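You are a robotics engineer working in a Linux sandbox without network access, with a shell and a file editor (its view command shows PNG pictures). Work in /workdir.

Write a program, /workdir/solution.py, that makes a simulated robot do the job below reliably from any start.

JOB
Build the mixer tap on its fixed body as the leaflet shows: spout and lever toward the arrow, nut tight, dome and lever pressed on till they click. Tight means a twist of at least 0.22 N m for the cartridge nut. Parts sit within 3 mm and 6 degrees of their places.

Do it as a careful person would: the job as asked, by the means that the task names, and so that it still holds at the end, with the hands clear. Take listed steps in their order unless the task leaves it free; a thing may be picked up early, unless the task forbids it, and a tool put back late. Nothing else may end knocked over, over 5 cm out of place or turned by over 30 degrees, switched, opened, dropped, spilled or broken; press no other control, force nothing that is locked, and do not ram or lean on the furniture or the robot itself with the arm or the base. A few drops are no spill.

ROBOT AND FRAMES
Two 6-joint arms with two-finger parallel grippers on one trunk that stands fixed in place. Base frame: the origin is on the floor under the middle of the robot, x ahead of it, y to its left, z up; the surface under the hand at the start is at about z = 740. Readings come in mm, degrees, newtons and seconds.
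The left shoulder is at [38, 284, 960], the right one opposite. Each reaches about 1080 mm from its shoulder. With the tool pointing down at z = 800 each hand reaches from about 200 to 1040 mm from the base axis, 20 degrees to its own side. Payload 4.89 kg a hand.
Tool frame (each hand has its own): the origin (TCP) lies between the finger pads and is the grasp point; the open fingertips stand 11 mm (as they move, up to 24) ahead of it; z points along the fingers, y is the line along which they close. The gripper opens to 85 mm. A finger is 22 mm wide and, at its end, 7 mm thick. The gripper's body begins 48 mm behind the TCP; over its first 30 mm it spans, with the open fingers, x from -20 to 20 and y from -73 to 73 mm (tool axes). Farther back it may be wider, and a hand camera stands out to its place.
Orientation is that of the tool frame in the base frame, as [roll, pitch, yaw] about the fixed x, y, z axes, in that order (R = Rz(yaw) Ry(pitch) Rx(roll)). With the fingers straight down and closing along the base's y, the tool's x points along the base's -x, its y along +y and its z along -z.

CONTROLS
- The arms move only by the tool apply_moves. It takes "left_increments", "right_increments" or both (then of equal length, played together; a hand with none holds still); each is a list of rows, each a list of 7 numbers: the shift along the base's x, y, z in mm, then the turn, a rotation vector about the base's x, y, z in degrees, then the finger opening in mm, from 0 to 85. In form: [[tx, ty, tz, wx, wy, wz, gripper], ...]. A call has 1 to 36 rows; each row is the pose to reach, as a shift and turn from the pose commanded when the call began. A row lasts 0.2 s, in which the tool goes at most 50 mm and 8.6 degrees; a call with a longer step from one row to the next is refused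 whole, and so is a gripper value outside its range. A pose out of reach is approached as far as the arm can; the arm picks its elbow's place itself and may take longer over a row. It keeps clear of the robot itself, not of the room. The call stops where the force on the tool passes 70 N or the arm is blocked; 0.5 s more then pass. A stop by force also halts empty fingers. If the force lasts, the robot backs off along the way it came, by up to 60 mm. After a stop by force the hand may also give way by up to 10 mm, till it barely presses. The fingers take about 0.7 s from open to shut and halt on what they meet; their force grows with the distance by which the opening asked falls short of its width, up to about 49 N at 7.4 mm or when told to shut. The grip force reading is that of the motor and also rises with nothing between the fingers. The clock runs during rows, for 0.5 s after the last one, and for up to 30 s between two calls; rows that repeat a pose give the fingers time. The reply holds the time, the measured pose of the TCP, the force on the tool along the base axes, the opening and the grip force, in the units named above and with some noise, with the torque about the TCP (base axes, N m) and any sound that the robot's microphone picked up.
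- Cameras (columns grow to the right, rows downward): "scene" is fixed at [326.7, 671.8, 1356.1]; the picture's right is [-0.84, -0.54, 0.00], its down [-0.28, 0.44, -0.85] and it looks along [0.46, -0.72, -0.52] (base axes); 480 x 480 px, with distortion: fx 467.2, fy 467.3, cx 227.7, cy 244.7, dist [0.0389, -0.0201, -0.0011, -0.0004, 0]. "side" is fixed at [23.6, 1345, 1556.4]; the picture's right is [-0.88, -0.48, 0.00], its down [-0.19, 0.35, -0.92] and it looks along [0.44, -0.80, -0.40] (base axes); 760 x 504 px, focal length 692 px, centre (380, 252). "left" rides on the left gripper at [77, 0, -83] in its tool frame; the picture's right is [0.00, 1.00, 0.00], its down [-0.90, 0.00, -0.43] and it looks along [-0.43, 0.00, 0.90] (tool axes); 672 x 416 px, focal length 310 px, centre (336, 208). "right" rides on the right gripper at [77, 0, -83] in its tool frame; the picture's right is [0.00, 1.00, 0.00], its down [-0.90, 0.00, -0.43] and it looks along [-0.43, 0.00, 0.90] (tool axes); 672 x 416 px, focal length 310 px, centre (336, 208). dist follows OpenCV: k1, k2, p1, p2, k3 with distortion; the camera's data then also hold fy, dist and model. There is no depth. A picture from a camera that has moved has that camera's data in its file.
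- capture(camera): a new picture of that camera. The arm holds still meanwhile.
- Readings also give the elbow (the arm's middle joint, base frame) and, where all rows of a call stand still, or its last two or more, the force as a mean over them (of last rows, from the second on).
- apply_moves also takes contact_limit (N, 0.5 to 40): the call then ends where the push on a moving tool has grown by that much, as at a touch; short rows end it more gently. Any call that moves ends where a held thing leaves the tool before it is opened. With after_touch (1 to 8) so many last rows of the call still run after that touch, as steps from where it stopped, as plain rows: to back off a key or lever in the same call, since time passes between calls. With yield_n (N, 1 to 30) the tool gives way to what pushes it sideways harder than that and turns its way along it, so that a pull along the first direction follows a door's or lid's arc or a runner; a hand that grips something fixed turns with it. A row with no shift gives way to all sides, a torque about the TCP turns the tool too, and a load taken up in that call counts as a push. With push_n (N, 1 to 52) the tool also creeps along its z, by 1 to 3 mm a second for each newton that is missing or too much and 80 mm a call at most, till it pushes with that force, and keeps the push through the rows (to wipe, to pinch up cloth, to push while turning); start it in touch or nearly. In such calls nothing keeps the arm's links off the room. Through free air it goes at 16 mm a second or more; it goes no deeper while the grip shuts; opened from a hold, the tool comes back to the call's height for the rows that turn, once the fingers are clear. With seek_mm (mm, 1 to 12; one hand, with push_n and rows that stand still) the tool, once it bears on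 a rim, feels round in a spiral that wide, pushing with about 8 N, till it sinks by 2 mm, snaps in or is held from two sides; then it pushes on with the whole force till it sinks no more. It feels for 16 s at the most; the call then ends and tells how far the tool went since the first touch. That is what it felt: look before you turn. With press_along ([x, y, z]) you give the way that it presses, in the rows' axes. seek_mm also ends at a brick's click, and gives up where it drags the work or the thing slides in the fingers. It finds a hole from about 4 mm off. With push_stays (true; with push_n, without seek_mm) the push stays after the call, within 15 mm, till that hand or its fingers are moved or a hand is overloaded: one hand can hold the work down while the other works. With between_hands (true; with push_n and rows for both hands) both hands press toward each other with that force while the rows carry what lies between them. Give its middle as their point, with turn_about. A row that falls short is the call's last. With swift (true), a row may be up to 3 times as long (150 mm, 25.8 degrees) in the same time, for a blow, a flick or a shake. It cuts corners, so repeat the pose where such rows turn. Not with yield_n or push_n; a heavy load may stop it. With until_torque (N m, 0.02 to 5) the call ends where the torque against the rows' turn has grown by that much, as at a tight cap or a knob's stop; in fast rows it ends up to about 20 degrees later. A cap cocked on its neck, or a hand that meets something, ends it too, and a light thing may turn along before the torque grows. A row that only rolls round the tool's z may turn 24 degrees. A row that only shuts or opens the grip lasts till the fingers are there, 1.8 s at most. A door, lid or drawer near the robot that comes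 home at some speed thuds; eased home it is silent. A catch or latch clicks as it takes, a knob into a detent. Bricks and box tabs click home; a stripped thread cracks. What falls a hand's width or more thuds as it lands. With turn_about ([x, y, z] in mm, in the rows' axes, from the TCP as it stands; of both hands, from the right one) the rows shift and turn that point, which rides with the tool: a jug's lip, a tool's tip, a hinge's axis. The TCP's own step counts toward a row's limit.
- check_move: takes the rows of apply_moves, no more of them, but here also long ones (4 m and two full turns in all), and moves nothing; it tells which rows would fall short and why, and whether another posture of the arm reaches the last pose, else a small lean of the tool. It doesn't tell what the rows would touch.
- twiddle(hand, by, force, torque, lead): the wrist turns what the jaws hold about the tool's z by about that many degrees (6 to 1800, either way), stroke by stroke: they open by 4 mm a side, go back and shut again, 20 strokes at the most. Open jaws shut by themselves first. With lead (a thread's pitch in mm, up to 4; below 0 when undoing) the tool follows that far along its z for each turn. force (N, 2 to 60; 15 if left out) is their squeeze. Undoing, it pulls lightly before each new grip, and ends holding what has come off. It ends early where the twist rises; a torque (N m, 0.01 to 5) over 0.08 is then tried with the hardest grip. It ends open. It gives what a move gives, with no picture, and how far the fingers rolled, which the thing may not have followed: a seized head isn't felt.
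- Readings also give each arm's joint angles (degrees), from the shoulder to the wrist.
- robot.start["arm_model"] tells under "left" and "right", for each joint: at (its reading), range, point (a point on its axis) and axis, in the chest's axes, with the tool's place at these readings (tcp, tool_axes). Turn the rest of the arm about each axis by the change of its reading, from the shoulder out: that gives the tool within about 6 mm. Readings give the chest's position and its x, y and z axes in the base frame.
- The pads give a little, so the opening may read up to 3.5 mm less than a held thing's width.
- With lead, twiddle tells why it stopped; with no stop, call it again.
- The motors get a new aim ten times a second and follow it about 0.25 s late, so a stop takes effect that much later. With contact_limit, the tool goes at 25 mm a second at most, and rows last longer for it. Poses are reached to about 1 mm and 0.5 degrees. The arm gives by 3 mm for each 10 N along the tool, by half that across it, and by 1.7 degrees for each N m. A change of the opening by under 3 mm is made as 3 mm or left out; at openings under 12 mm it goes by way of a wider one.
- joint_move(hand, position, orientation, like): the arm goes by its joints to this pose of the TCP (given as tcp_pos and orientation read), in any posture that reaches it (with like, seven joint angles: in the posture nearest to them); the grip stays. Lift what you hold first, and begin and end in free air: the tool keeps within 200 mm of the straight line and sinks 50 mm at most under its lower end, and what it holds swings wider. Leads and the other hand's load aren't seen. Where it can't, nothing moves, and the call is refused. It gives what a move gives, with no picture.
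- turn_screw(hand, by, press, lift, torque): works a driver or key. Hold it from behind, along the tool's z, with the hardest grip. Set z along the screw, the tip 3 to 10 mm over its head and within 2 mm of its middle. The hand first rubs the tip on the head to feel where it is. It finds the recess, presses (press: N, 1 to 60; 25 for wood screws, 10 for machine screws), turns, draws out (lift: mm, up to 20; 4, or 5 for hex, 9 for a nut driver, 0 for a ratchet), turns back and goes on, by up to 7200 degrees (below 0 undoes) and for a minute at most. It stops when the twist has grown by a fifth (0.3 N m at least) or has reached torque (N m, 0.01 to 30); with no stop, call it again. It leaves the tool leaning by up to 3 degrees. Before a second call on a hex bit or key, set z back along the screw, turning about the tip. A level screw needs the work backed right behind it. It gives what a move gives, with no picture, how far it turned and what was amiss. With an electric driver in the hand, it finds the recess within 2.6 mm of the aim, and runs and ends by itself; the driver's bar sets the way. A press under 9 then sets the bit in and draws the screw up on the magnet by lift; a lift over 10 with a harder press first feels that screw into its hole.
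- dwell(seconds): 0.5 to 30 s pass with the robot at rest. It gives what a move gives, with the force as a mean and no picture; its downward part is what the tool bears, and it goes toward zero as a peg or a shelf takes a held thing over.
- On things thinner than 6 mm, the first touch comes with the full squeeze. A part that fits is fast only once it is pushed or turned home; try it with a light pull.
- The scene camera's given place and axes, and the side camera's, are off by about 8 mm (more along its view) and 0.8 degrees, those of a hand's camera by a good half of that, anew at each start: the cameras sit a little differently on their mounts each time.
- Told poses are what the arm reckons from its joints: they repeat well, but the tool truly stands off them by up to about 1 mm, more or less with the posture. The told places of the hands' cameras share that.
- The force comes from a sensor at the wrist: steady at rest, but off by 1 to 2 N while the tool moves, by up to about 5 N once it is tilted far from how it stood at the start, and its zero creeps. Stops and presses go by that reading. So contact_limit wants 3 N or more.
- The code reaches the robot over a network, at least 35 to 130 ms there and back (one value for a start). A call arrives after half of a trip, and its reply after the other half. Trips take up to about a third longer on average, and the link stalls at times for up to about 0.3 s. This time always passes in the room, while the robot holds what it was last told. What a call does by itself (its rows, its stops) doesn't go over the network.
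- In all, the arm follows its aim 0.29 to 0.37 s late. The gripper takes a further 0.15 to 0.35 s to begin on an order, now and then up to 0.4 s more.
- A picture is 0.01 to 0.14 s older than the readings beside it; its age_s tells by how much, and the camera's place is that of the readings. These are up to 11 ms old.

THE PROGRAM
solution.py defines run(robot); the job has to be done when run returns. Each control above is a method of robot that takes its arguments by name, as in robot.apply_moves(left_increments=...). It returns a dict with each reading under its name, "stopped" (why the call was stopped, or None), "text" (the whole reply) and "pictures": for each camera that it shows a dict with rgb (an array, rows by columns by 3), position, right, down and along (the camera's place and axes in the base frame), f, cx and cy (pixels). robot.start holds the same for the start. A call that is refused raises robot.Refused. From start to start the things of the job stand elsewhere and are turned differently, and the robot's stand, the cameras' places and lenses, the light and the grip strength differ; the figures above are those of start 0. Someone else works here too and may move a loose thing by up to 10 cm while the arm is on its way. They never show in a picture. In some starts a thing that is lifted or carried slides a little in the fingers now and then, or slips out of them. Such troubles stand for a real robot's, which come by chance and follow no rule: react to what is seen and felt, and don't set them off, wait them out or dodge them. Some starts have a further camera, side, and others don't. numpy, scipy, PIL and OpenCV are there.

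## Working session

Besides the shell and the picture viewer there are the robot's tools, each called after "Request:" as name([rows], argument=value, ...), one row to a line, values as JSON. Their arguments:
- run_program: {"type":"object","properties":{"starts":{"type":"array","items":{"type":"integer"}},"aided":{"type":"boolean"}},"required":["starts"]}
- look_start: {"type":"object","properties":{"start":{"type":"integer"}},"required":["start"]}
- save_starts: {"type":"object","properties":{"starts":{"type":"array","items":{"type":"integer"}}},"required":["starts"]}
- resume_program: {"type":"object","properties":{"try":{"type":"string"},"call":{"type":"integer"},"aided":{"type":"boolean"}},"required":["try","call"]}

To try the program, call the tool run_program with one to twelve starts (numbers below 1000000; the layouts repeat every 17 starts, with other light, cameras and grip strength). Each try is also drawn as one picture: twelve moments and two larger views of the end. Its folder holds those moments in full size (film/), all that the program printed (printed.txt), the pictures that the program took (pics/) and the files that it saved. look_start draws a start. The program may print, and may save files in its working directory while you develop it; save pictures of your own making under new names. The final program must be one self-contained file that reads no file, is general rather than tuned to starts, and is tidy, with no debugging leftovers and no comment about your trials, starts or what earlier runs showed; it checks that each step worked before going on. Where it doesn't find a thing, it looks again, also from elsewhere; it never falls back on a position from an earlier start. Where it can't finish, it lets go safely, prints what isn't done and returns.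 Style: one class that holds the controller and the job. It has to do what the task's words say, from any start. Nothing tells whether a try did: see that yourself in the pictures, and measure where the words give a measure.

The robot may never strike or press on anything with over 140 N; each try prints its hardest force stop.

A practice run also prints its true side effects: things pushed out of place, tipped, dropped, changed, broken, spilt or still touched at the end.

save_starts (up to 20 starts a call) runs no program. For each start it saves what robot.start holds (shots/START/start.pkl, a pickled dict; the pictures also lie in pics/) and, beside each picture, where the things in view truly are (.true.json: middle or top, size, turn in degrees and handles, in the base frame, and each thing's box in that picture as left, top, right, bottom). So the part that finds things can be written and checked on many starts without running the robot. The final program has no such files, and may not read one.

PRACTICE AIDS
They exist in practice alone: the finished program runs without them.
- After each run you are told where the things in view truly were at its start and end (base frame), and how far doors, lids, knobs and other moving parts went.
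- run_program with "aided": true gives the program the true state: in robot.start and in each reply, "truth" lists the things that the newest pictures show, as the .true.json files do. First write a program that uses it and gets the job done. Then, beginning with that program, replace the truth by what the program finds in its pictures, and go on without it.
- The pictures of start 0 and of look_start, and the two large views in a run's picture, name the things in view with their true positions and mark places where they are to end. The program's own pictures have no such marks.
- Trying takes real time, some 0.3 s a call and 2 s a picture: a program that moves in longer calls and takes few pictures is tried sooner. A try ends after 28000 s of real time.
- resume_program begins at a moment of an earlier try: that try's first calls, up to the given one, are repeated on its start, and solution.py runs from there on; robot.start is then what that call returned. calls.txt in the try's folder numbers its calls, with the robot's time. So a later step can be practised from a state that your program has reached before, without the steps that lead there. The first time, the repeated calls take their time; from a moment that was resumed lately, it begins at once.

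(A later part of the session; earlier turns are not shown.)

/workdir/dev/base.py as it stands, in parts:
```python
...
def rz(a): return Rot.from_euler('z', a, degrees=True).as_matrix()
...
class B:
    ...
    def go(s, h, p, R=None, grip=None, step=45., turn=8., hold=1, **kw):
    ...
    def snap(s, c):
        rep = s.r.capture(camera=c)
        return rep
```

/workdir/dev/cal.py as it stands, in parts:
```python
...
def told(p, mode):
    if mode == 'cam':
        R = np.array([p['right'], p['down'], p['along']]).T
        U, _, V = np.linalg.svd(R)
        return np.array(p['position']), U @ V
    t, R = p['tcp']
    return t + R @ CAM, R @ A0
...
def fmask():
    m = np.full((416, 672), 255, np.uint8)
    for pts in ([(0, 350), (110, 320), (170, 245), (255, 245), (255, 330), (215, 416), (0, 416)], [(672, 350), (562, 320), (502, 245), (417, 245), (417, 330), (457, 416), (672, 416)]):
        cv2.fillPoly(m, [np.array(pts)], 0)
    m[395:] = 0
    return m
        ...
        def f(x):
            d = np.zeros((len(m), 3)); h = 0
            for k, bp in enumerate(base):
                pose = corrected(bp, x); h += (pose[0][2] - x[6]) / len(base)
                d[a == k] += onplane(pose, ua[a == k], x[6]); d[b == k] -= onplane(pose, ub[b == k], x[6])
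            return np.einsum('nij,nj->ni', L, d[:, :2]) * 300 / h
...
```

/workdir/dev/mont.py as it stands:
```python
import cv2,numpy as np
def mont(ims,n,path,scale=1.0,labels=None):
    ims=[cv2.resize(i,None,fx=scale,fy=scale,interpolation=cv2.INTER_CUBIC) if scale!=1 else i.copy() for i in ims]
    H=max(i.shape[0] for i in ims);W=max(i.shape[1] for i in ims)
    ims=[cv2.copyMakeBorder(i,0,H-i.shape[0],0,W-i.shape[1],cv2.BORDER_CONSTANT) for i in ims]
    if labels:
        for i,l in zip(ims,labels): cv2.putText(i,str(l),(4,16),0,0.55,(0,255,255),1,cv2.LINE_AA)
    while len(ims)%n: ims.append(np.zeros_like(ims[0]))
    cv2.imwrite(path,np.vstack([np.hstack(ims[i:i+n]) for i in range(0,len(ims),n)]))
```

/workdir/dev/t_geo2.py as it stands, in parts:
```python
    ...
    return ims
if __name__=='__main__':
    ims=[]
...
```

View /tmp/a.png

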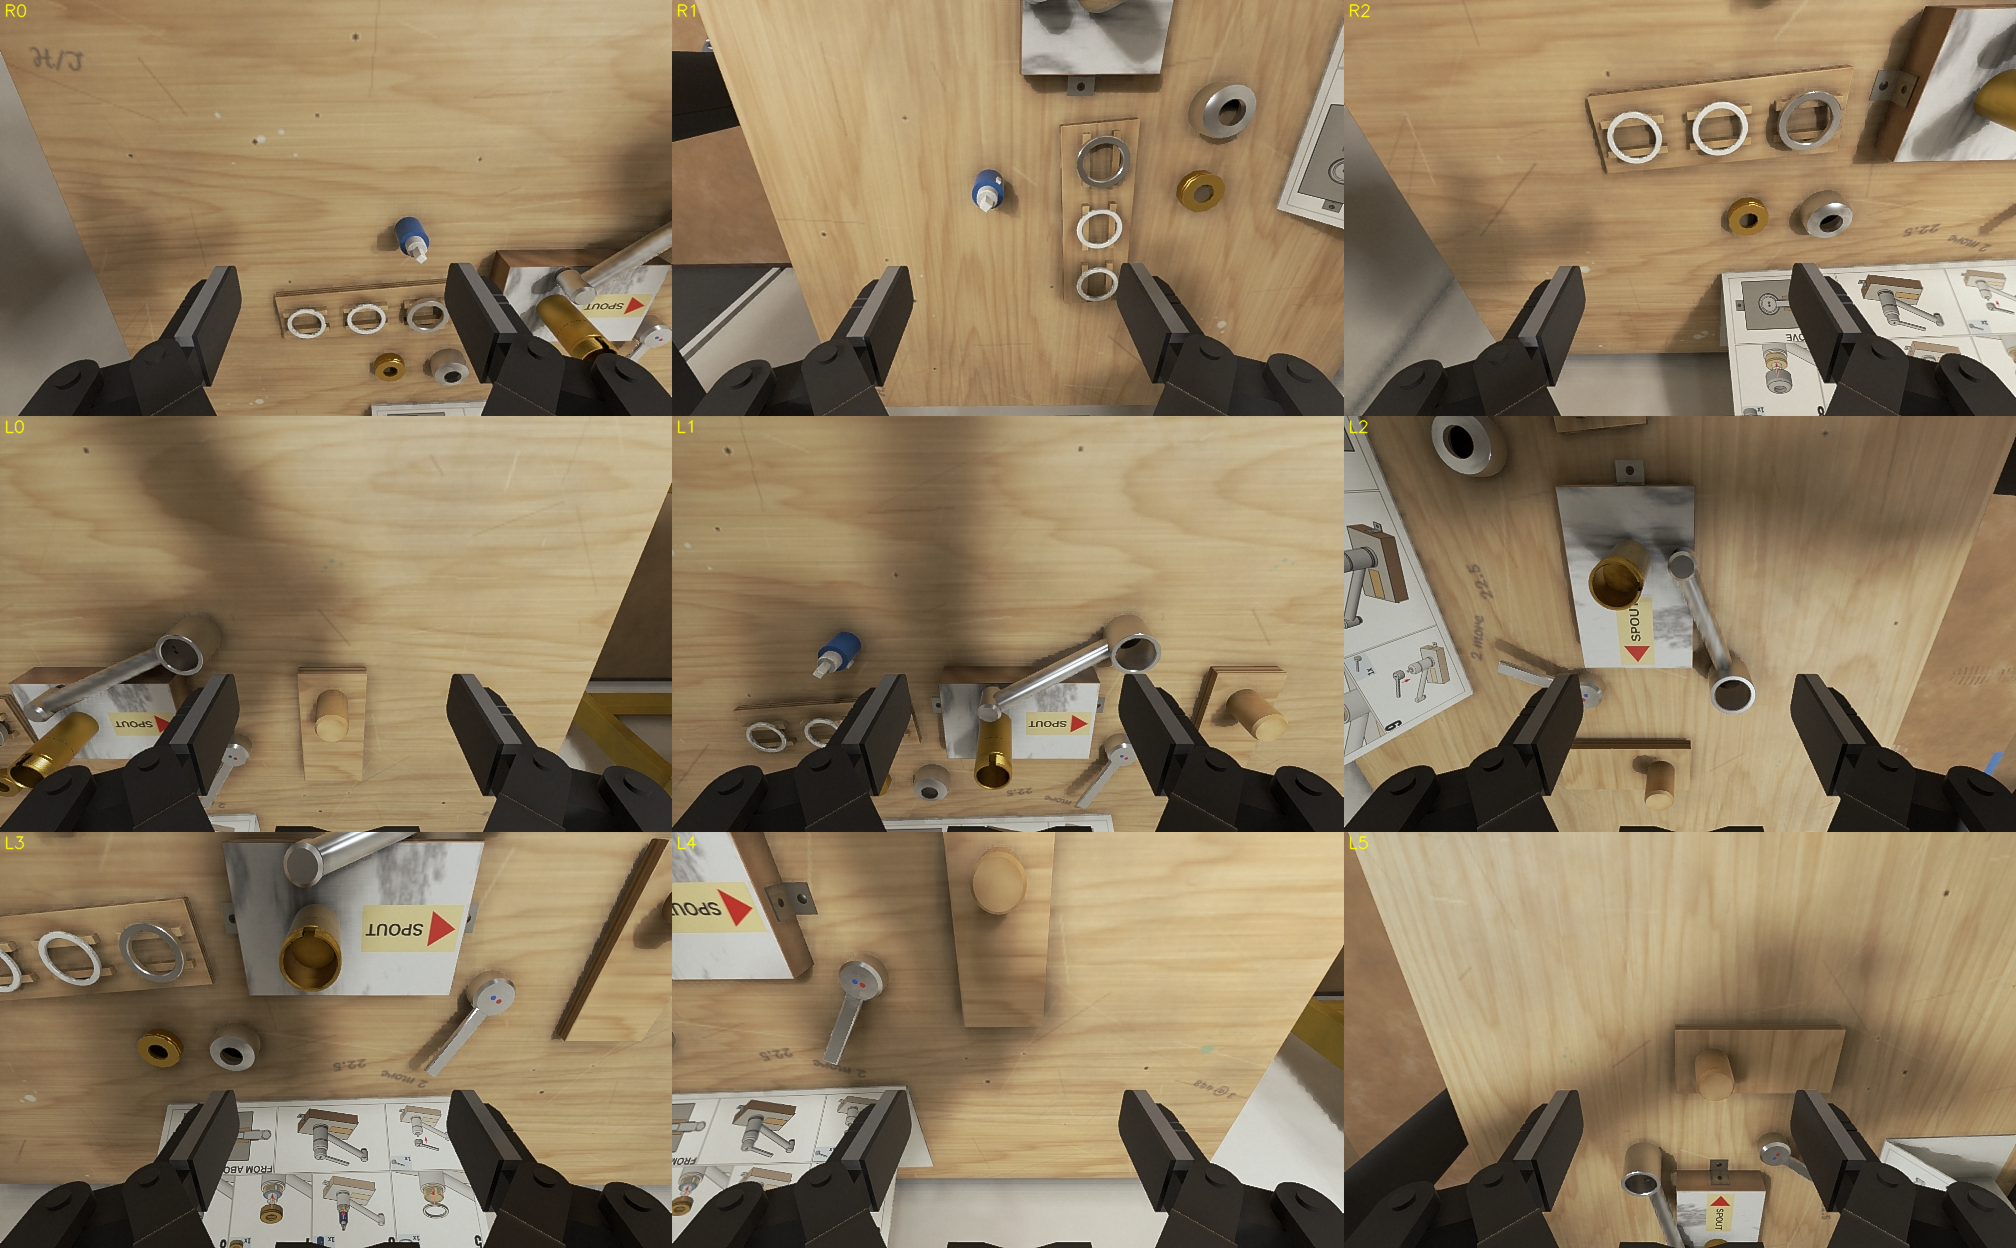

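```bash
cd /workdir/dev; cat > vis.py <<'E'
import cv2
import numpy as np
from scipy.spatial.transform import Rotation

X, Y, Z = np.eye(3)
DOWN = np.diag([-1., 1., -1.])
CAMERA_AT = np.array([77., 0., -83.])
CAMERA_AXES = np.array([[0, 1, 0], [-0.9023, 0, -0.4311], [-0.4311, 0, 0.9023]]).T


def turn(vector):
    """Rotation matrix of a rotation vector in degrees."""
    return Rotation.from_rotvec(np.array(vector, float), degrees=True).as_matrix()


def rotvec(matrix):
    return Rotation.from_matrix(matrix).as_rotvec(degrees=True)


def unit(v):
    return v / (np.linalg.norm(v, axis=-1, keepdims=True) + 1e-12)


def heading(v):
    return np.degrees(np.arctan2(v[1], v[0]))


def wrap(angle):
    return (angle + 180) % 360 - 180


def pose(at=(0, 0, 0), axes=np.eye(3)):
    T = np.eye(4)
    T[:3, :3], T[:3, 3] = axes, at
    return T


def place(T, points):
    return points @ T[:3, :3].T + T[:3, 3]


def local(T, points):
    return (points - T[:3, 3]) @ T[:3, :3]


def tube(r, z0, z1, bore=0., top=None, T=np.eye(4)):
    return dict(T=T, r=(r, top or r), z=(z0, z1), bore=bore)


def box(low, high, T=np.eye(4)):
    low, high = np.array(low, float), np.array(high, float)
    return dict(T=T @ pose((low + high) / 2), half=np.abs(high - low) / 2)


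def moved(solids, T):
    return [dict(s, T=T @ s['T']) for s in solids]


def distance(solids, points):
    """Lower bound of the distance from points to solids; negative inside."""
    best = np.full(points.shape[:-1], 1e3)
    for s in solids:
        p = local(s['T'], points)
        if 'half' in s:
            d = (np.abs(p) - s['half']).max(-1)
        else:
            r, z = np.hypot(p[..., 0], p[..., 1]), p[..., 2]
            d = np.maximum(np.maximum(s['z'][0] - z, z - s['z'][1]), r - np.interp(z, s['z'], s['r']))
            if s['bore']:
                d = np.maximum(d, s['bore'] - r)
        best = np.minimum(best, d)
    return best


def circle(r, z, n):
    a = (np.arange(n) + .5) * 2 * np.pi / n
    return np.stack([r * np.cos(a), r * np.sin(a), np.full(n, float(z))], 1)


def line(a, b, gap):
    a, b = np.array(a, float), np.array(b, float)
    n = max(1, int(np.linalg.norm(b - a) / gap))
    return a + (np.arange(n)[:, None] + .5) / n * (b - a), np.tile(unit(b - a), (n, 1))


def outline(solids, eye, gap):
    """Points and directions along the edges and silhouettes of solids as seen from eye."""
    found = []
    for s in solids:
        curves = []
        if 'half' in s:
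            for k in range(3):
                for u, v in ((1, 1), (1, -1), (-1, 1), (-1, -1)):
                    curves.append(line(np.roll([-1, u, v], k) * s['half'], np.roll([1, u, v], k) * s['half'], gap))
        else:
            for r, z in zip(s['r'] + (s['bore'],) * 2, s['z'] * 2):
                if r:
                    points = circle(r, z, int(6.3 * r / gap))
                    curves.append((points, unit(np.cross(Z, points))))
            e = local(s['T'], eye)
            r_eye = s['r'][0] + (s['r'][1] - s['r'][0]) * (e[2] - s['z'][0]) / (s['z'][1] - s['z'][0])
            if abs(r_eye) < np.hypot(*e[:2]):
                for side in (-1, 1):
                    a = np.arctan2(e[1], e[0]) + side * np.arccos(r_eye / np.hypot(*e[:2]))
                    curves.append(line(*[(r * np.cos(a), r * np.sin(a), z) for r, z in zip(s['r'], s['z'])], gap))
        found += [(place(s['T'], p), d @ s['T'][:3, :3].T) for p, d in curves]
    return np.vstack([f[0] for f in found]), np.vstack([f[1] for f in found])


STEPS = np.cumsum(np.linspace(.7, 4., 60))
def in_sight(points, eye, solids):
    rays = points[:, None] + unit(eye - points)[:, None] * STEPS[:, None]
    return distance(solids, rays).min(1) > -0.15


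def project(view, points):
    q = local(view['T'], points)
    return view['f'] * q[..., :2] / np.maximum(q[..., 2:], 1.) + view['centre']


def on_plane(view, uv, z):
    d = np.concatenate([(uv - view['centre']) / view['f'], np.ones_like(uv[..., :1])], -1) @ view['T'][:3, :3].T
    return view['T'][:3, 3] + d * (z - view['T'][2, 3]) / d[..., 2:]


def sample(image, uv, how=cv2.INTER_LINEAR):
    uv = uv.astype(np.float32)
    return cv2.remap(image, uv[..., 0], uv[..., 1], how)


def nearest_edges(image, uv, normal, reach):
    """Offset in pixels along each normal to the most marked edge nearby, and its contrast."""
    s = np.arange(-reach - 1.5, reach + 1.51, 0.5)
    along = normal[:, ::-1] * (-1, 1)
    spots = uv[:, None] + normal[:, None] * s[:, None]
    profile = sum(sample(image, spots + k * along[:, None], cv2.INTER_CUBIC) for k in (-1.2, 0, 1.2)) / 3
    g = np.linalg.norm(profile[:, 4:] + profile[:, 3:-1] - profile[:, 1:-3] - profile[:, :-4], axis=2) / 3
    s = s[3:-3]
    a, b, c = g[:, :-2], g[:, 1:-1], g[:, 2:]
    merit = ((b >= a) & (b > c)) * np.sqrt(b) * np.exp(-(s / reach) ** 2)
    i, k = np.arange(len(uv)), merit.argmax(1)
    offset = s[k] + 0.25 * (a - c)[i, k] / np.minimum((a - 2 * b + c)[i, k], -1e-6)
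    hit = merit[i, k] > 0
    return offset * hit, b[i, k] * hit


def nudged(T, x):
    return pose(T[:3, 3] + x[:3], turn(x[3:]) @ T[:3, :3])


def fit(views, solids, T, slack, reaches, others=(), gap=2.5, edges=None, dbg=None):
    """Moves a shape until its edges lie on those of the pictures."""
    start, stiff = T, 1 / np.array(slack, float)
    for reach in reaches:
        rows = []
        for view in views:
            eye = view['T'][:3, 3]
            points, along = outline(moved(edges or solids, T), eye, gap)
            uv = project(view, points)
            keep = sample(view['free'], uv[None])[0] > 250
            keep[keep] = in_sight(points[keep], eye, moved(solids, T) + list(others) + view.get('solids', []))
            if not keep.any():
                continue
            points, uv = points[keep], uv[keep]
            normal = unit(project(view, points + 0.1 * along[keep]) - uv)[:, ::-1] * (1, -1)
            offset, contrast = nearest_edges(view['image'], uv, normal, reach)
            pull = np.stack([((project(view, points + 0.1 * e) - uv) * normal).sum(1) / 0.1 for e in np.eye(3)], 1)
            rows.append(np.c_[pull, np.cross(points - T[:3, 3], pull) * np.pi / 180, offset, contrast])
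            if dbg is not None and reach == reaches[-1]: dbg.append((view, uv, normal, offset, contrast, local(T, points)))
        if not rows:
            return T, 0., 0
        rows = np.vstack(rows)
        J, offset, contrast = rows[:, :6], rows[:, 6], rows[:, 7]
        back = np.r_[start[:3, 3] - T[:3, 3], rotvec(start[:3, :3] @ T[:3, :3].T)]
        x = np.zeros(6)
        for scale in np.maximum(reach / np.array([1, 2, 3, 4]), 0.4):
            w = np.minimum(contrast / 0.06, 1) / (1 + ((offset - J @ x) / scale) ** 2)
            x = np.linalg.lstsq(np.vstack([J * w[:, None], np.diag(stiff)]), np.r_[offset * w, stiff * back], rcond=None)[0]
        T = nudged(T, x)
    return T, np.mean(np.minimum(contrast / 0.06, 1) * np.exp(-((offset - J @ x) / 0.9) ** 2)), len(rows)
E
cat > data.py <<'E'
from vis import *
import pickle, glob
np.set_printoptions(suppress=True, linewidth=200, precision=2)
from cal import fmask
from core import draw
from mont import mont
_q,_X=pickle.load(open('/workdir/dev/pad.pkl','rb'))
def mount(s,h):
    x=_X[(34+s%17-34)*2+'LR'.index(h)]
    return pose(CAMERA_AT+x[:3],turn(x[3:])@CAMERA_AXES)
def toolpose(p):
    R=np.array([p['right'],p['down'],p['along']]).T; U,_,V=np.linalg.svd(R); R=U@V
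    return pose(p['position'],R)@np.linalg.inv(pose(CAMERA_AT,CAMERA_AXES))
def mk(p,M):
    free=fmask(); free[:4]=0; free[:,:4]=0; free[:,-4:]=0
    return dict(T=toolpose(p)@M,f=p['f'],centre=np.array([p['cx'],p['cy']])-.5,rgb=p['rgb'],image=np.sqrt(p['rgb'].astype(np.float32)/255+.02),free=free,tool=toolpose(p))
def survey(s):
    v=pickle.load(open(glob.glob(f'/workdir/runs/00[78]_start{34+s%17}/views.pkl')[0],'rb'))
    truth={}
    for p in v.values():
        for t in p['truth']: truth[t['name'],tuple(t['centre'])]=t
    return {k:mk(p,mount(s,k[0])) for k,p in v.items()},list(truth.values())
def show(dbg,path='/tmp/a.png',scale=4,n=4,pad=12,last=None):
    ims=[]
    for view,uv,normal,o,c,_ in dbg[-(last or 0):]:
        lo=np.maximum(uv.min(0)-pad,0).astype(int); hi=(uv.max(0)+pad).astype(int)
        im=cv2.resize((255*(view['rgb'][lo[1]:hi[1],lo[0]:hi[0],::-1]/255.)**.8).astype(np.uint8),None,fx=scale,fy=scale,interpolation=cv2.INTER_CUBIC)
        for p,oo,cc in zip(uv,o,c):
            q=((p-lo+.5)*scale-.5)*4
            cv2.circle(im,(int(q[0]),int(q[1])),4,(0,255,0) if abs(oo)<.7 and cc>.03 else (0,0,255),-1,cv2.LINE_AA,2)
        ims.append(im)
    if path: mont(ims,n,path)
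    return ims
E
cat > t_body.py <<'E'
from data import *
import time
BODY=[tube(21,-83.4,0,17.8)]
def brass_seed(views):
    xs,ys=np.meshgrid(np.arange(600,900,2.),np.arange(0,400,2.),indexing='ij')
    S=0
    for v in views:
        im=np.log(v['rgb'].astype(np.float32)+6); ch=im[...,0]-im[...,2]; ch=np.clip((ch-np.median(ch)-.3)/.2,0,1)*(v['free']>0)
        for z in (800,820,840,856):
            S=S+sample(ch.astype(np.float32),project(v,np.stack([xs,ys,0*xs+z],-1)))
    S=cv2.GaussianBlur(S,(0,0),5); k=np.unravel_index(S.argmax(),S.shape); return xs[k],ys[k]
out={}
for s in range(17):
    V,tr=survey(s); L=[v for k,v in V.items() if k[0]=='L']
    x,y=brass_seed(L); t0=time.time(); dbg=[]
    T,q,n=fit(L,BODY,pose((x,y,858.4)),[5,5,2,.01,.01,.01],(6,4,3,2,1.5),dbg=dbg)
    per=[fit([v],BODY,T,[5,5,.01,.01,.01,.01],(2,1.5)) for v in L]
    D=np.array([p[0][:2,3]-T[:2,3] for p in per if p[2]>80])
    print(s,x,y,T[:3,3],round(q,2),n,round(time.time()-t0,2),D.std(0)); out[s]=T[:3,3]
    if s==1: show(dbg)
pickle.dump(out,open('body.pkl','wb'))
E
python t_body.py
```

```text
0 778.0 120.0 [774.34 119.92 857.62] 0.61 936 0.13 [0.3  0.27]
1 676.0 218.0 [675.27 219.47 857.48] 0.53 1139 0.17 [1.   0.55]
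2 722.0 218.0 [724.32 219.14 857.81] 0.44 1094 0.21 [0.42 0.7 ]
3 776.0 174.0 [775.71 170.49 857.69] 0.45 1055 0.19 [0.65 0.32]
4 724.0 220.0 [725.35 219.68 857.17] 0.55 1146 0.19 [0.56 0.44]
5 726.0 72.0 [724.43  70.03 856.28] 0.58 582 0.1 [0.82 0.39]
6 780.0 70.0 [777.77  68.72 858.1 ] 0.4 742 0.11 [0.08 0.23]
7 724.0 124.0 [724.66 119.42 856.99] 0.46 812 0.17 [0.88 1.01]
8 724.0 124.0 [725.15 120.2  858.07] 0.36 841 0.15 [1.31 1.81]
9 726.0 172.0 [725.52 170.91 857.26] 0.62 1097 0.15 [0.44 0.33]
10 674.0 218.0 [673.03 219.65 857.27] 0.56 1171 0.16 [0.24 0.72]
11 778.0 120.0 [773.93 119.65 860.06] 0.45 873 0.12 [0.38 0.39]
12 674.0 218.0 [674.78 219.29 858.05] 0.58 1132 0.15 [0.86 0.62]
13 724.0 220.0 [724.94 219.02 857.25] 0.61 1144 0.16 [0.32 0.2 ]
14 782.0 120.0 [776.87 120.65 859.99] 0.45 920 0.13 [0.87 0.39]
15 774.0 222.0 [774.52 218.59 860.27] 0.65 1107 0.17 [0.19 0.09]
16 776.0 224.0 [775.38 220.67 857.17] 0.6 1091 0.17 [0.21 0.11]
```

View /tmp/a.png

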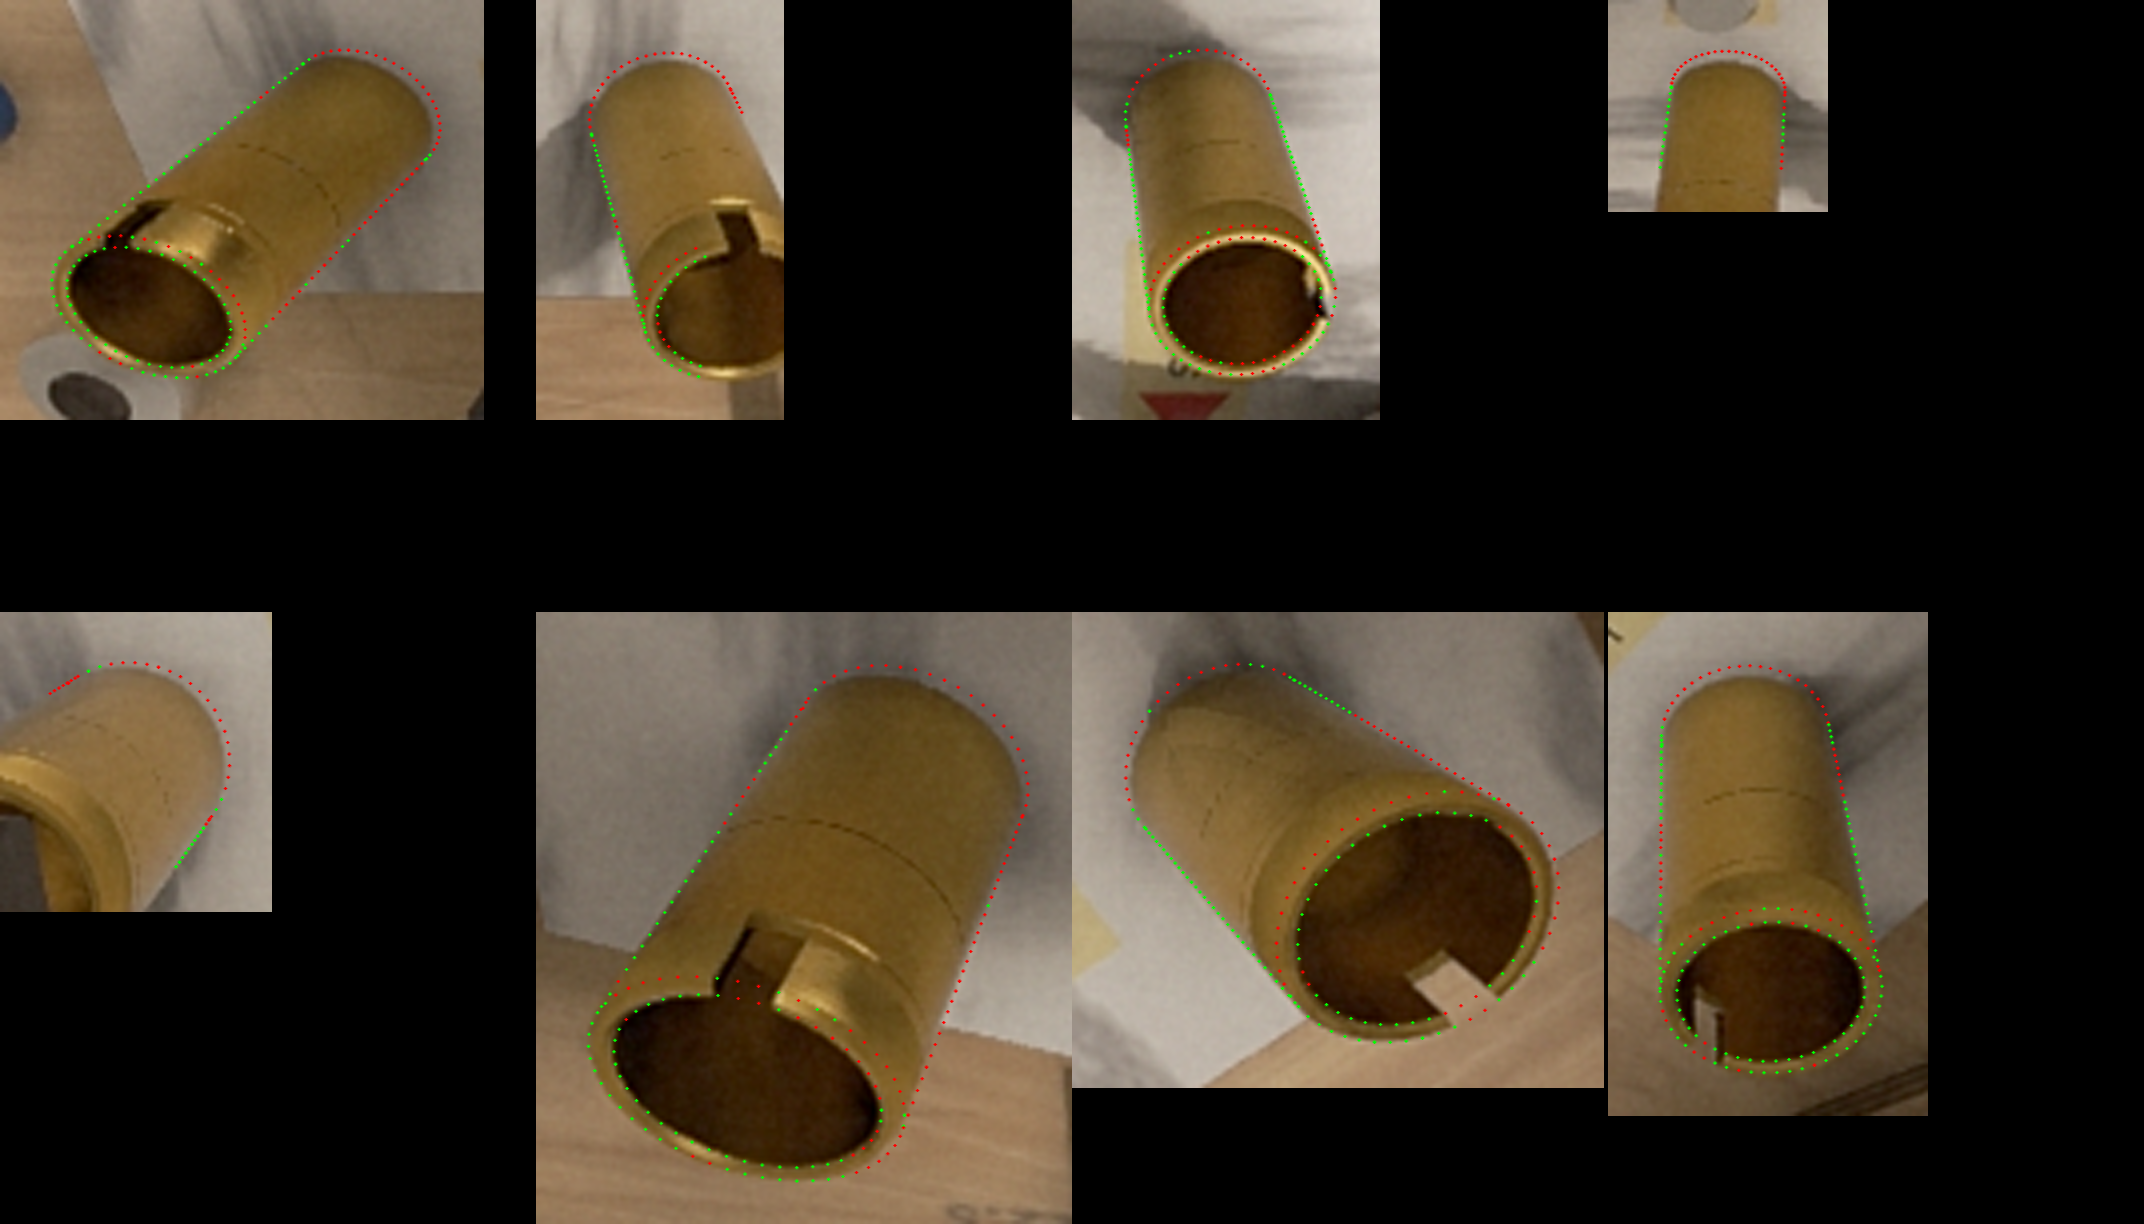

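```bash
cd /workdir/dev; cat > tomo.py <<'E'
from data import *
def tomo(items,solids,rr,zz,n=72,slack=1.5):
    """items: (view,T). edge strength of circle (r,z)"""
    a=(np.arange(n)+.5)*2*np.pi/n
    R,ZZ,A=np.meshgrid(rr,zz,a,indexing='ij')
    P=np.stack([R*np.cos(A),R*np.sin(A),ZZ],-1); Tn=np.stack([-np.sin(A),np.cos(A),0*A],-1)
    S=np.zeros(R.shape[:2]); W=S+1e-3
    for v,T in items:
        Q=place(T,P).reshape(-1,n,3); uv=project(v,Q); nr=unit(project(v,Q+.1*(Tn@T[:3,:3].T).reshape(-1,n,3))-uv)[...,::-1]*(1,-1)
        ok=sample(v['free'],uv)>250
        if ok.mean()<.3: continue
        g=np.linalg.norm(sample(v['image'],uv+.5*nr,cv2.INTER_CUBIC)-sample(v['image'],uv-.5*nr,cv2.INTER_CUBIC),axis=-1)
        w=(150/np.linalg.norm(v['T'][:3,3]-T[:3,3]))**2
        S+=w*(np.minimum(g,.15)*ok).sum(1).reshape(S.shape); W+=w*ok.sum(1).reshape(S.shape)
    return S/W
def timg(S,rr,zz,sc=8):
    im=cv2.applyColorMap((255*np.clip((S-S.min())/(S.max()-S.min()),0,1)).astype(np.uint8).T[::-1].copy(),cv2.COLORMAP_TURBO)
    im=cv2.resize(im,None,fx=sc,fy=sc,interpolation=cv2.INTER_CUBIC)
    for i,r in enumerate(rr):
        if abs(r/2-round(r/2))<1e-3: cv2.putText(im,f'{r:.0f}',(int((i+.5)*sc)-6,12),0,.4,(255,255,255)); cv2.line(im,(int((i+.5)*sc),14),(int((i+.5)*sc),im.shape[0]),(90,90,90),1)
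    for j,z in enumerate(zz):
        if abs(z/2-round(z/2))<1e-3: y=int((len(zz)-j-.5)*sc); cv2.putText(im,f'{z:.0f}',(0,y+4),0,.4,(255,255,255)); cv2.line(im,(26,y),(im.shape[1],y),(90,90,90),1)
    return im
def peaks(S,rr,zz,k=6):
    M=cv2.dilate(S,np.ones((5,5)))==S; idx=np.argwhere(M); idx=idx[np.argsort(-S[M])][:k]
    return [(round(float(rr[i]),2),round(float(zz[j]),2),round(float(S[i,j]),3)) for i,j in idx]
if __name__=='__main__':
    B=pickle.load(open('body.pkl','rb')); items=[]
    for s in range(17):
        V,tr=survey(s); c=np.round((B[s][:2]-[25,20])/50)*50+[25,20]
        items+=[(v,pose((*c,0))) for k,v in V.items() if np.linalg.norm(v['T'][:2,3]-c)<200]
    ims=[]
    for zz in (np.arange(840,864,.25),np.arange(768,792,.25)):
        rr=np.arange(14,26,.25); S=tomo(items,None,rr,zz); print(peaks(S,rr,zz)); ims.append(timg(S,rr,zz))
    mont(ims,2,'/tmp/a.png')
E
python tomo.py
```

```text
[(18.25, 857.75, 0.097), (19.25, 858.75, 0.089), (16.0, 842.5, 0.037), (15.0, 841.0, 0.037)]
[(20.75, 778.25, 0.042), (21.5, 791.75, 0.03), (21.5, 790.25, 0.03), (15.75, 791.25, 0.022), (15.5, 789.25, 0.022), (15.25, 776.0, 0.021)]
```

View /tmp/a.png

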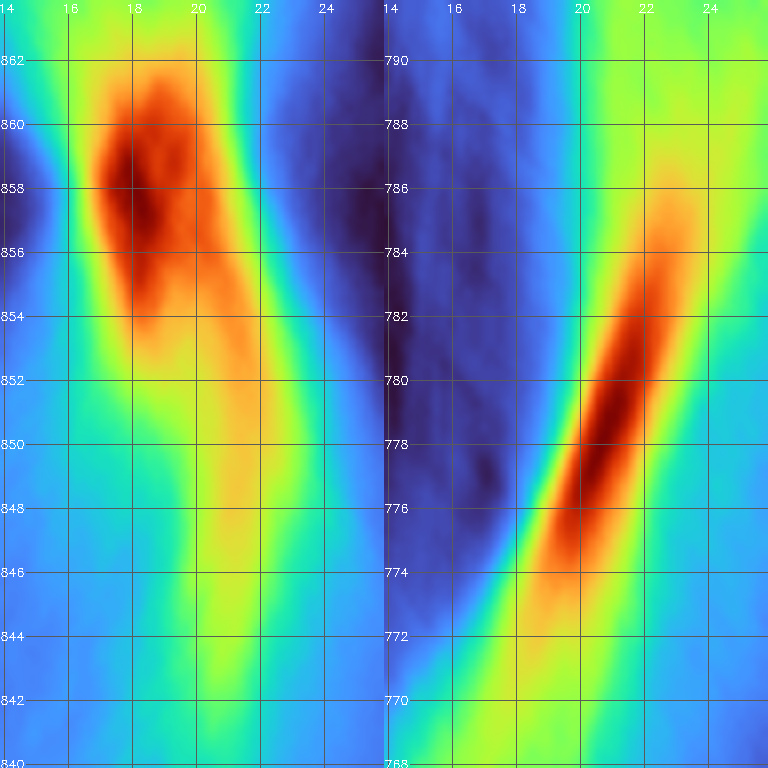

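```bash
cd /workdir; cat > dev/mech1.py <<'E'

def tip(w): return 11 + np.sqrt(57.5 ** 2 - (w / 2 - 5.7) ** 2) - 44.2
def run(robot):
    b = B(robot); out = {}; h = 'left'
    T = {}
    def rec(name):
        rep = b.snap(h)
        pic = dict(rep['pictures'][h]); pic['tcp'] = b.pose(h); pic['truth'] = rep.get('truth'); pic['w'] = b.last[h + '_gripper_width']
        out[name] = pic; pickle.dump(out, open('views.pkl', 'wb'))
    def say(t):
        r = b.last
        print(t, r['left_tcp_pos'], 'F', r['left_force'], 'M', r['left_wrist_torque'], 'w', r['left_gripper_width'], r['left_grasp_force'], (r['stopped'] or '')[:90], [l for l in r['text'].split('\n') if 'sound' in l.lower() or 'click' in l.lower()])
    body = np.array([675., 220.])
    b.go('right', [480, -450, 1030], DOWN)
    def ring(name, xy, z0, hgt, w, yaw, zend):
        R = rz(yaw) @ DOWN
        z = z0 - 3.5 + tip(w)
        b.go(h, [*xy, 940], R, grip=72); b.go(h, [*xy, z + 45], R, hold=2); rec(name + '_hover')
        b.go(h, [*xy, z], R, hold=2); rec(name + '_down')
        b.go(h, [*xy, z], R, grip=w - 4, hold=3); say(name + ' shut'); rec(name + '_shut')
        off = z - z0
        b.go(h, [*xy, 920], R); rec(name + '_up')
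        b.go(h, [*body, 920], R); b.go(h, [*body, 858 + off + 4], R, hold=2); say('over'); rec(name + '_over')
        b.go(h, [*body, zend], R, step=5, contact_limit=4); say('in'); rec(name + '_in')
        b.go(h, b.pose(h)[0], R, grip=w + 12, hold=3); say('open')
        b.go(h, [*body, 930], R, hold=2); rec(name + '_done')
    b.go(h, [*body, 930], rz(69) @ DOWN, hold=2); rec('body0')
    b.go(h, [*body, 890], rz(69) @ DOWN, hold=2); rec('body1')
    ring('base', (571, 41), 761, 8, 57, 69, 820)
    ring('slip', (541, -39), 761, 4, 53, 69, 820)
E
cat dev/base.py dev/mech1.py > solution.py
```

```text
(no output)
```

Request:
run_program(starts=[35], aided=true)

```text
start 35: the program ran to its end; ended at 44 s after 39 calls; force stops 0; side effects: none; picture: runs/009_start35/film.png
truly, at the start (base frame, mm): base ring middle [571.0, 41.0, 765.0], turned -111.0 degrees; slip ring middle [541.0, -39.0, 763.0], turned -111.0 degrees; slip ring middle [511.0, -118.0, 763.0], turned -111.0 degrees; swivel spout middle [588.0, 330.0, 787.0], turned -177.0 degrees; tap cartridge middle [693.0, 64.0, 775.0], turned 72.0 degrees; cartridge nut middle [786.0, -84.0, 748.0], turned -174.0 degrees; dome cover middle [793.0, 89.0, 754.0], turned 25.0 degrees; tap lever middle [827.0, 290.0, 759.0], turned 6.0 degrees; ring rest middle [541.0, -39.0, 750.0], turned -111.0 degrees
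truly, at the end (base frame, mm): base ring middle [675.0, 220.0, 782.0], turned -110.0 degrees; slip ring middle [675.0, 220.0, 788.0], turned -110.0 degrees; slip ring middle [511.0, -118.0, 763.0], turned -111.0 degrees; swivel spout middle [588.0, 330.0, 787.0], turned -177.0 degrees; tap cartridge middle [693.0, 64.0, 775.0], turned 72.0 degrees; cartridge nut middle [786.0, -84.0, 748.0], turned -174.0 degrees; dome cover middle [793.0, 89.0, 754.0], turned 25.0 degrees; tap lever middle [827.0, 290.0, 759.0], turned 6.0 degrees; ring rest middle [541.0, -39.0, 750.0], turned -111.0 degrees; mixer tap leaflet middle [1022.0, 173.0, 873.0], turned -92.0 degrees; spout peg middle [710.0, 550.0, 775.0], turned -90.0 degrees
base shut [571.4, 41.4, 777.9] F [0.4, -0.2, 3.6] M [0.1, 0.09, 0.01] w 56.8 19.1  []
over [675.0, 219.7, 877.7] F [0.1, -0.1, 0.4] M [0.02, 0.02, 0.01] w 56.8 19.1  []
in [674.9, 220.0, 821.1] F [0.7, 0.3, 0.3] M [-0.05, 0.1, 0.0] w 56.8 19.0  []
open [674.9, 220.0, 821.1] F [0.9, 0.3, 0.8] M [-0.05, 0.12, 0.0] w 69.3 0.0  []
slip shut [540.8, -39.0, 778.4] F [0.2, 0.4, 0.8] M [-0.06, 0.02, 0.01] w 52.8 19.5  []
over [675.3, 220.5, 878.8] F [0.5, 0.3, 0.8] M [-0.04, 0.06, 0.01] w 52.8 19.3  []
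in [675.3, 219.8, 874.4] F [0.3, 0.3, 0.0] M [-0.05, 0.04, 0.0] w 52.8 19.1 stopped in row 4 (left hand): the force on the tool changed by as much as was asked; the c []
open [675.4, 220.5, 874.5] F [0.4, 0.2, 0.5] M [-0.04, 0.05, 0.0] w 65.3 0.1  []
```

```bash
cd /workdir/dev; cat > /tmp/v2.py <<'E'
import sys; sys.path.insert(0,'/workdir/dev')
import pickle,glob
from mont import *
v=pickle.load(open(glob.glob(f'/workdir/runs/{sys.argv[1]}*/views.pkl')[0],'rb'))
ks=sys.argv[2].split(',') if sys.argv[2]!='all' else list(v)
x0,y0,x1,y1=[int(a) for a in sys.argv[3].split(',')] if len(sys.argv)>3 else (150,80,522,416)
mont([v[k]['rgb'][y0:y1,x0:x1,::-1] for k in ks],int(sys.argv[4]) if len(sys.argv)>4 else 4,'/tmp/a.png',float(sys.argv[5]) if len(sys.argv)>5 else 1.3,ks)
E
python /tmp/v2.py 009 body0,body1,base_hover,base_down,base_up,base_over,base_in,base_done,slip_up,slip_over,slip_in,slip_done
```

```text
(no output)
```

View /tmp/a.png

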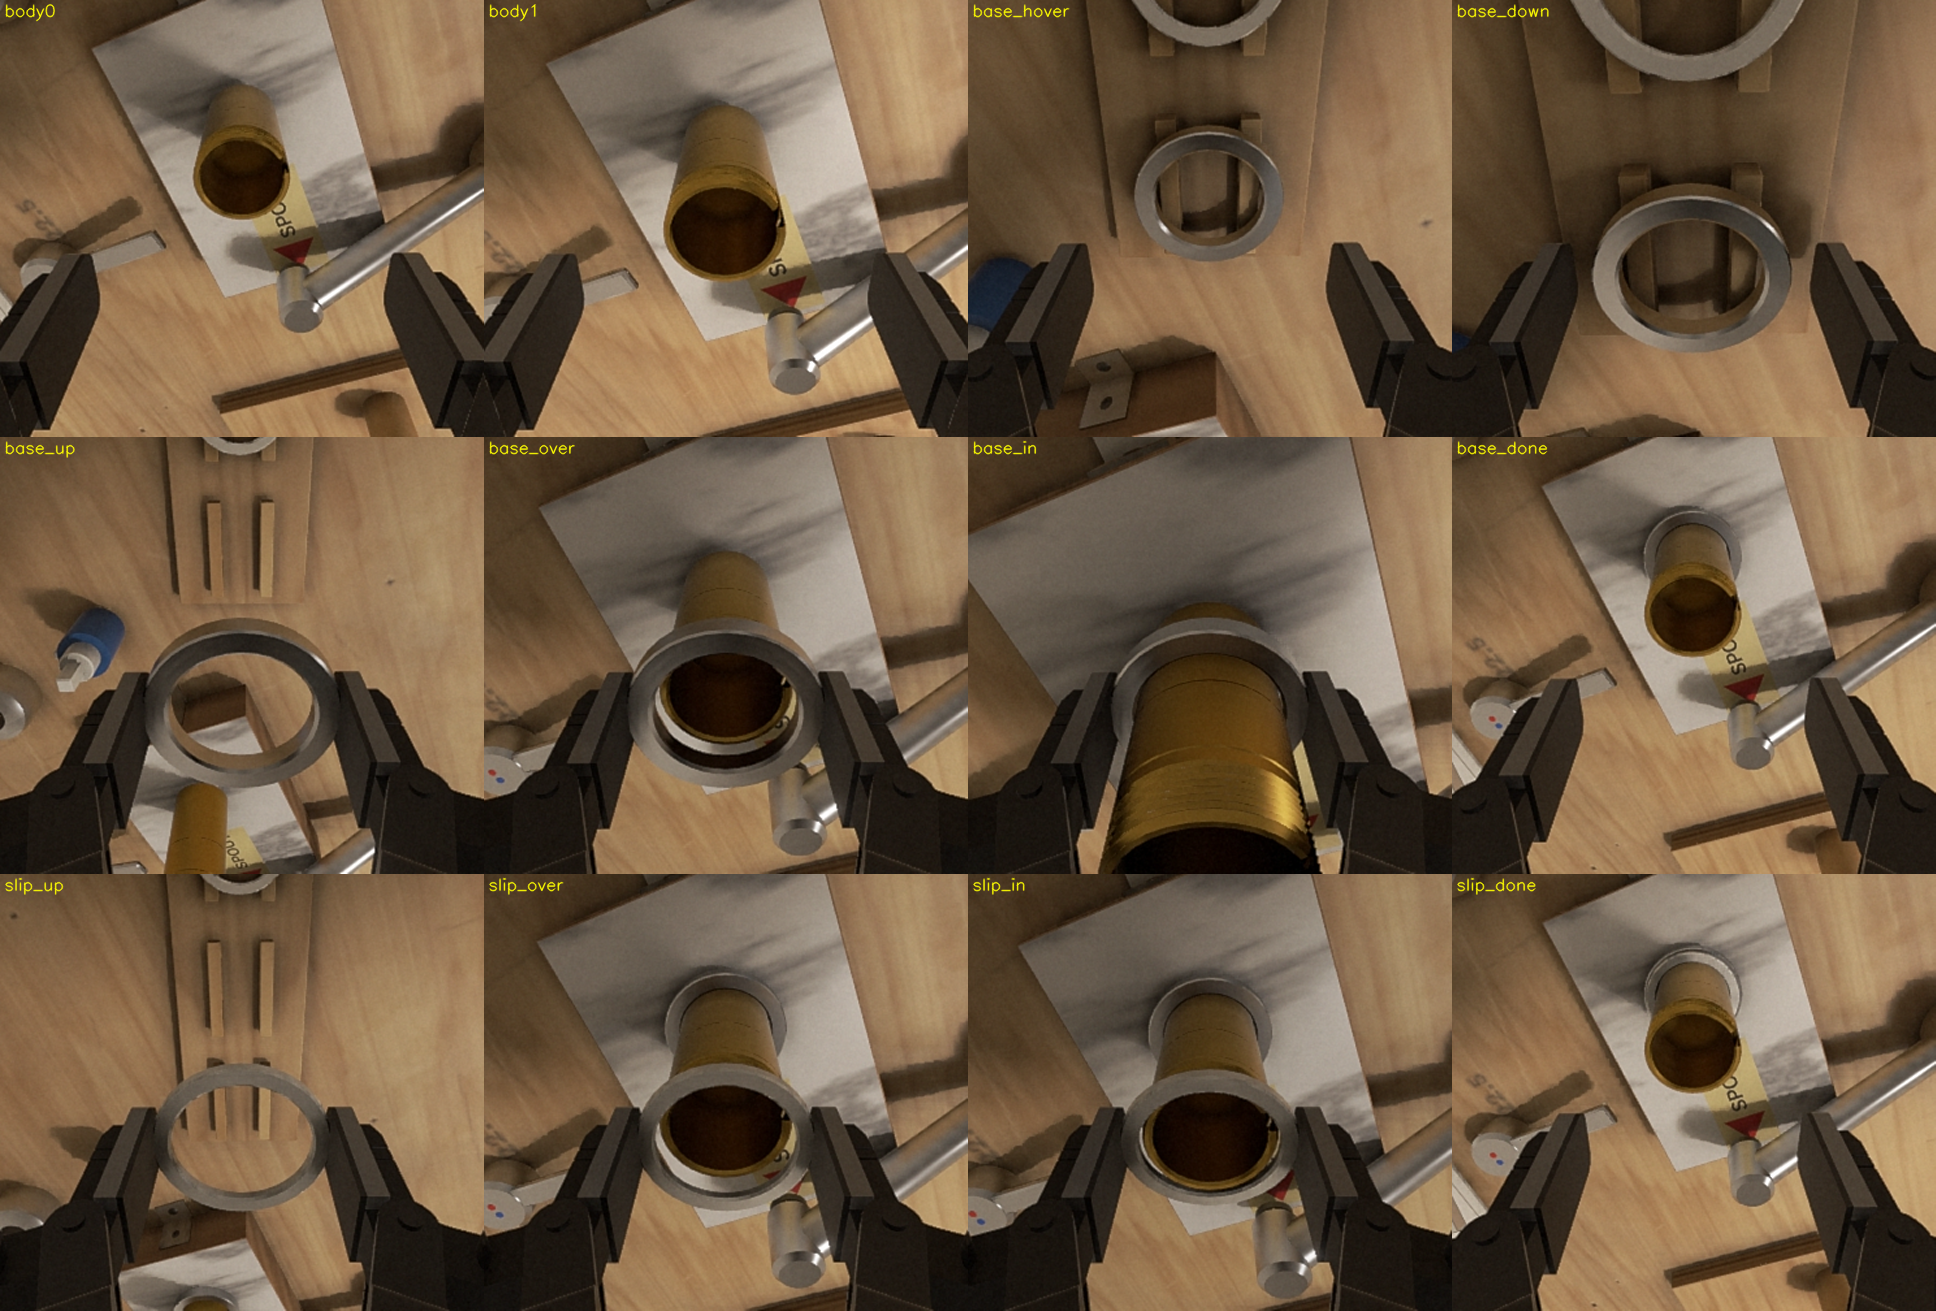

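```bash
cd /workdir; cat > dev/mech0.py <<'E'

def tip(w): return 11 + np.sqrt(57.5 ** 2 - (w / 2 - 5.7) ** 2) - 44.2
h = 'left'
def setup(robot):
    global b, out, body
    b = B(robot); out = {}; body = np.array([675., 220.])
    b.grip[h] = robot.start['left_gripper_width']
def rec(name):
    rep = b.snap(h)
    pic = dict(rep['pictures'][h]); pic['tcp'] = b.pose(h); pic['truth'] = rep.get('truth'); pic['w'] = b.last[h + '_gripper_width']
    out[name] = pic; pickle.dump(out, open('views.pkl', 'wb'))
    return {t['name']: (t['centre'], t['yaw'], t['tilt']) for t in rep.get('truth') or []}
def say(t):
    r = b.last
    print(t, r['left_tcp_pos'], r['left_orientation'], 'F', r['left_force'], 'M', r['left_wrist_torque'], 'w', r['left_gripper_width'], r['left_grasp_force'], (r['stopped'] or '')[:70], {k: v for k, v in r.items() if not k.startswith(('left', 'right', 'chest')) and k not in ('text', 'stopped', 'pictures', 'truth', 'time_s')})
def pick(name, xy, z, yaw, w0, w1, up=930):
    R = rz(yaw) @ DOWN
    b.go(h, [*xy, 950], R, grip=w0); b.go(h, [*xy, z + 45], R, hold=2); rec(name + '_hover')
    b.go(h, [*xy, z], R, hold=2); rec(name + '_down')
    b.go(h, [*xy, z], R, grip=w1, hold=3); say(name + ' shut'); rec(name + '_shut')
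    b.go(h, [*xy, up], R, hold=3); say('up'); rec(name + '_up')
def put(name, yaw, zover, zend, limit=5, up=930):
    R = rz(yaw) @ DOWN
    b.go(h, [*body, up], R); b.go(h, [*body, zover], R, hold=2); say('over'); rec(name + '_over')
    b.go(h, [*body, zend], R, step=5, contact_limit=limit); say('in'); rec(name + '_in')
def leave(name, w):
    R = b.pose(h)[1]
    b.go(h, b.pose(h)[0], R, grip=w, hold=3)
    b.go(h, [*body, 950], R, hold=2); print(rec(name + '_done'))
E
cat > dev/mech1.py <<'E'
def run(robot):
    setup(robot)
    pick('spout', (508.6, 325.8), 782, 3, 75, 0)
    put('spout', 90, 858 + 42 + 5, 828)
    leave('spout', 70)
    pick('slip2', (511, -118), 778, 69, 72, 49)
    put('slip2', 69, 879, 864)
    leave('slip2', 66)
    pick('cart', (693, 64), 740 + 77.5, 72, 40, 0, 960)
    put('cart', -90, 858 + 77.5 + 5, 890, up=960)
    leave('cart', 30)
E
cat dev/base.py dev/mech0.py dev/mech1.py > solution.py; tail -3 runs/009_start35/calls.txt | cut -c1-200
```

```text
37 41.9 s apply_moves
38 43.5 s apply_moves
39 43.5 s capture
```

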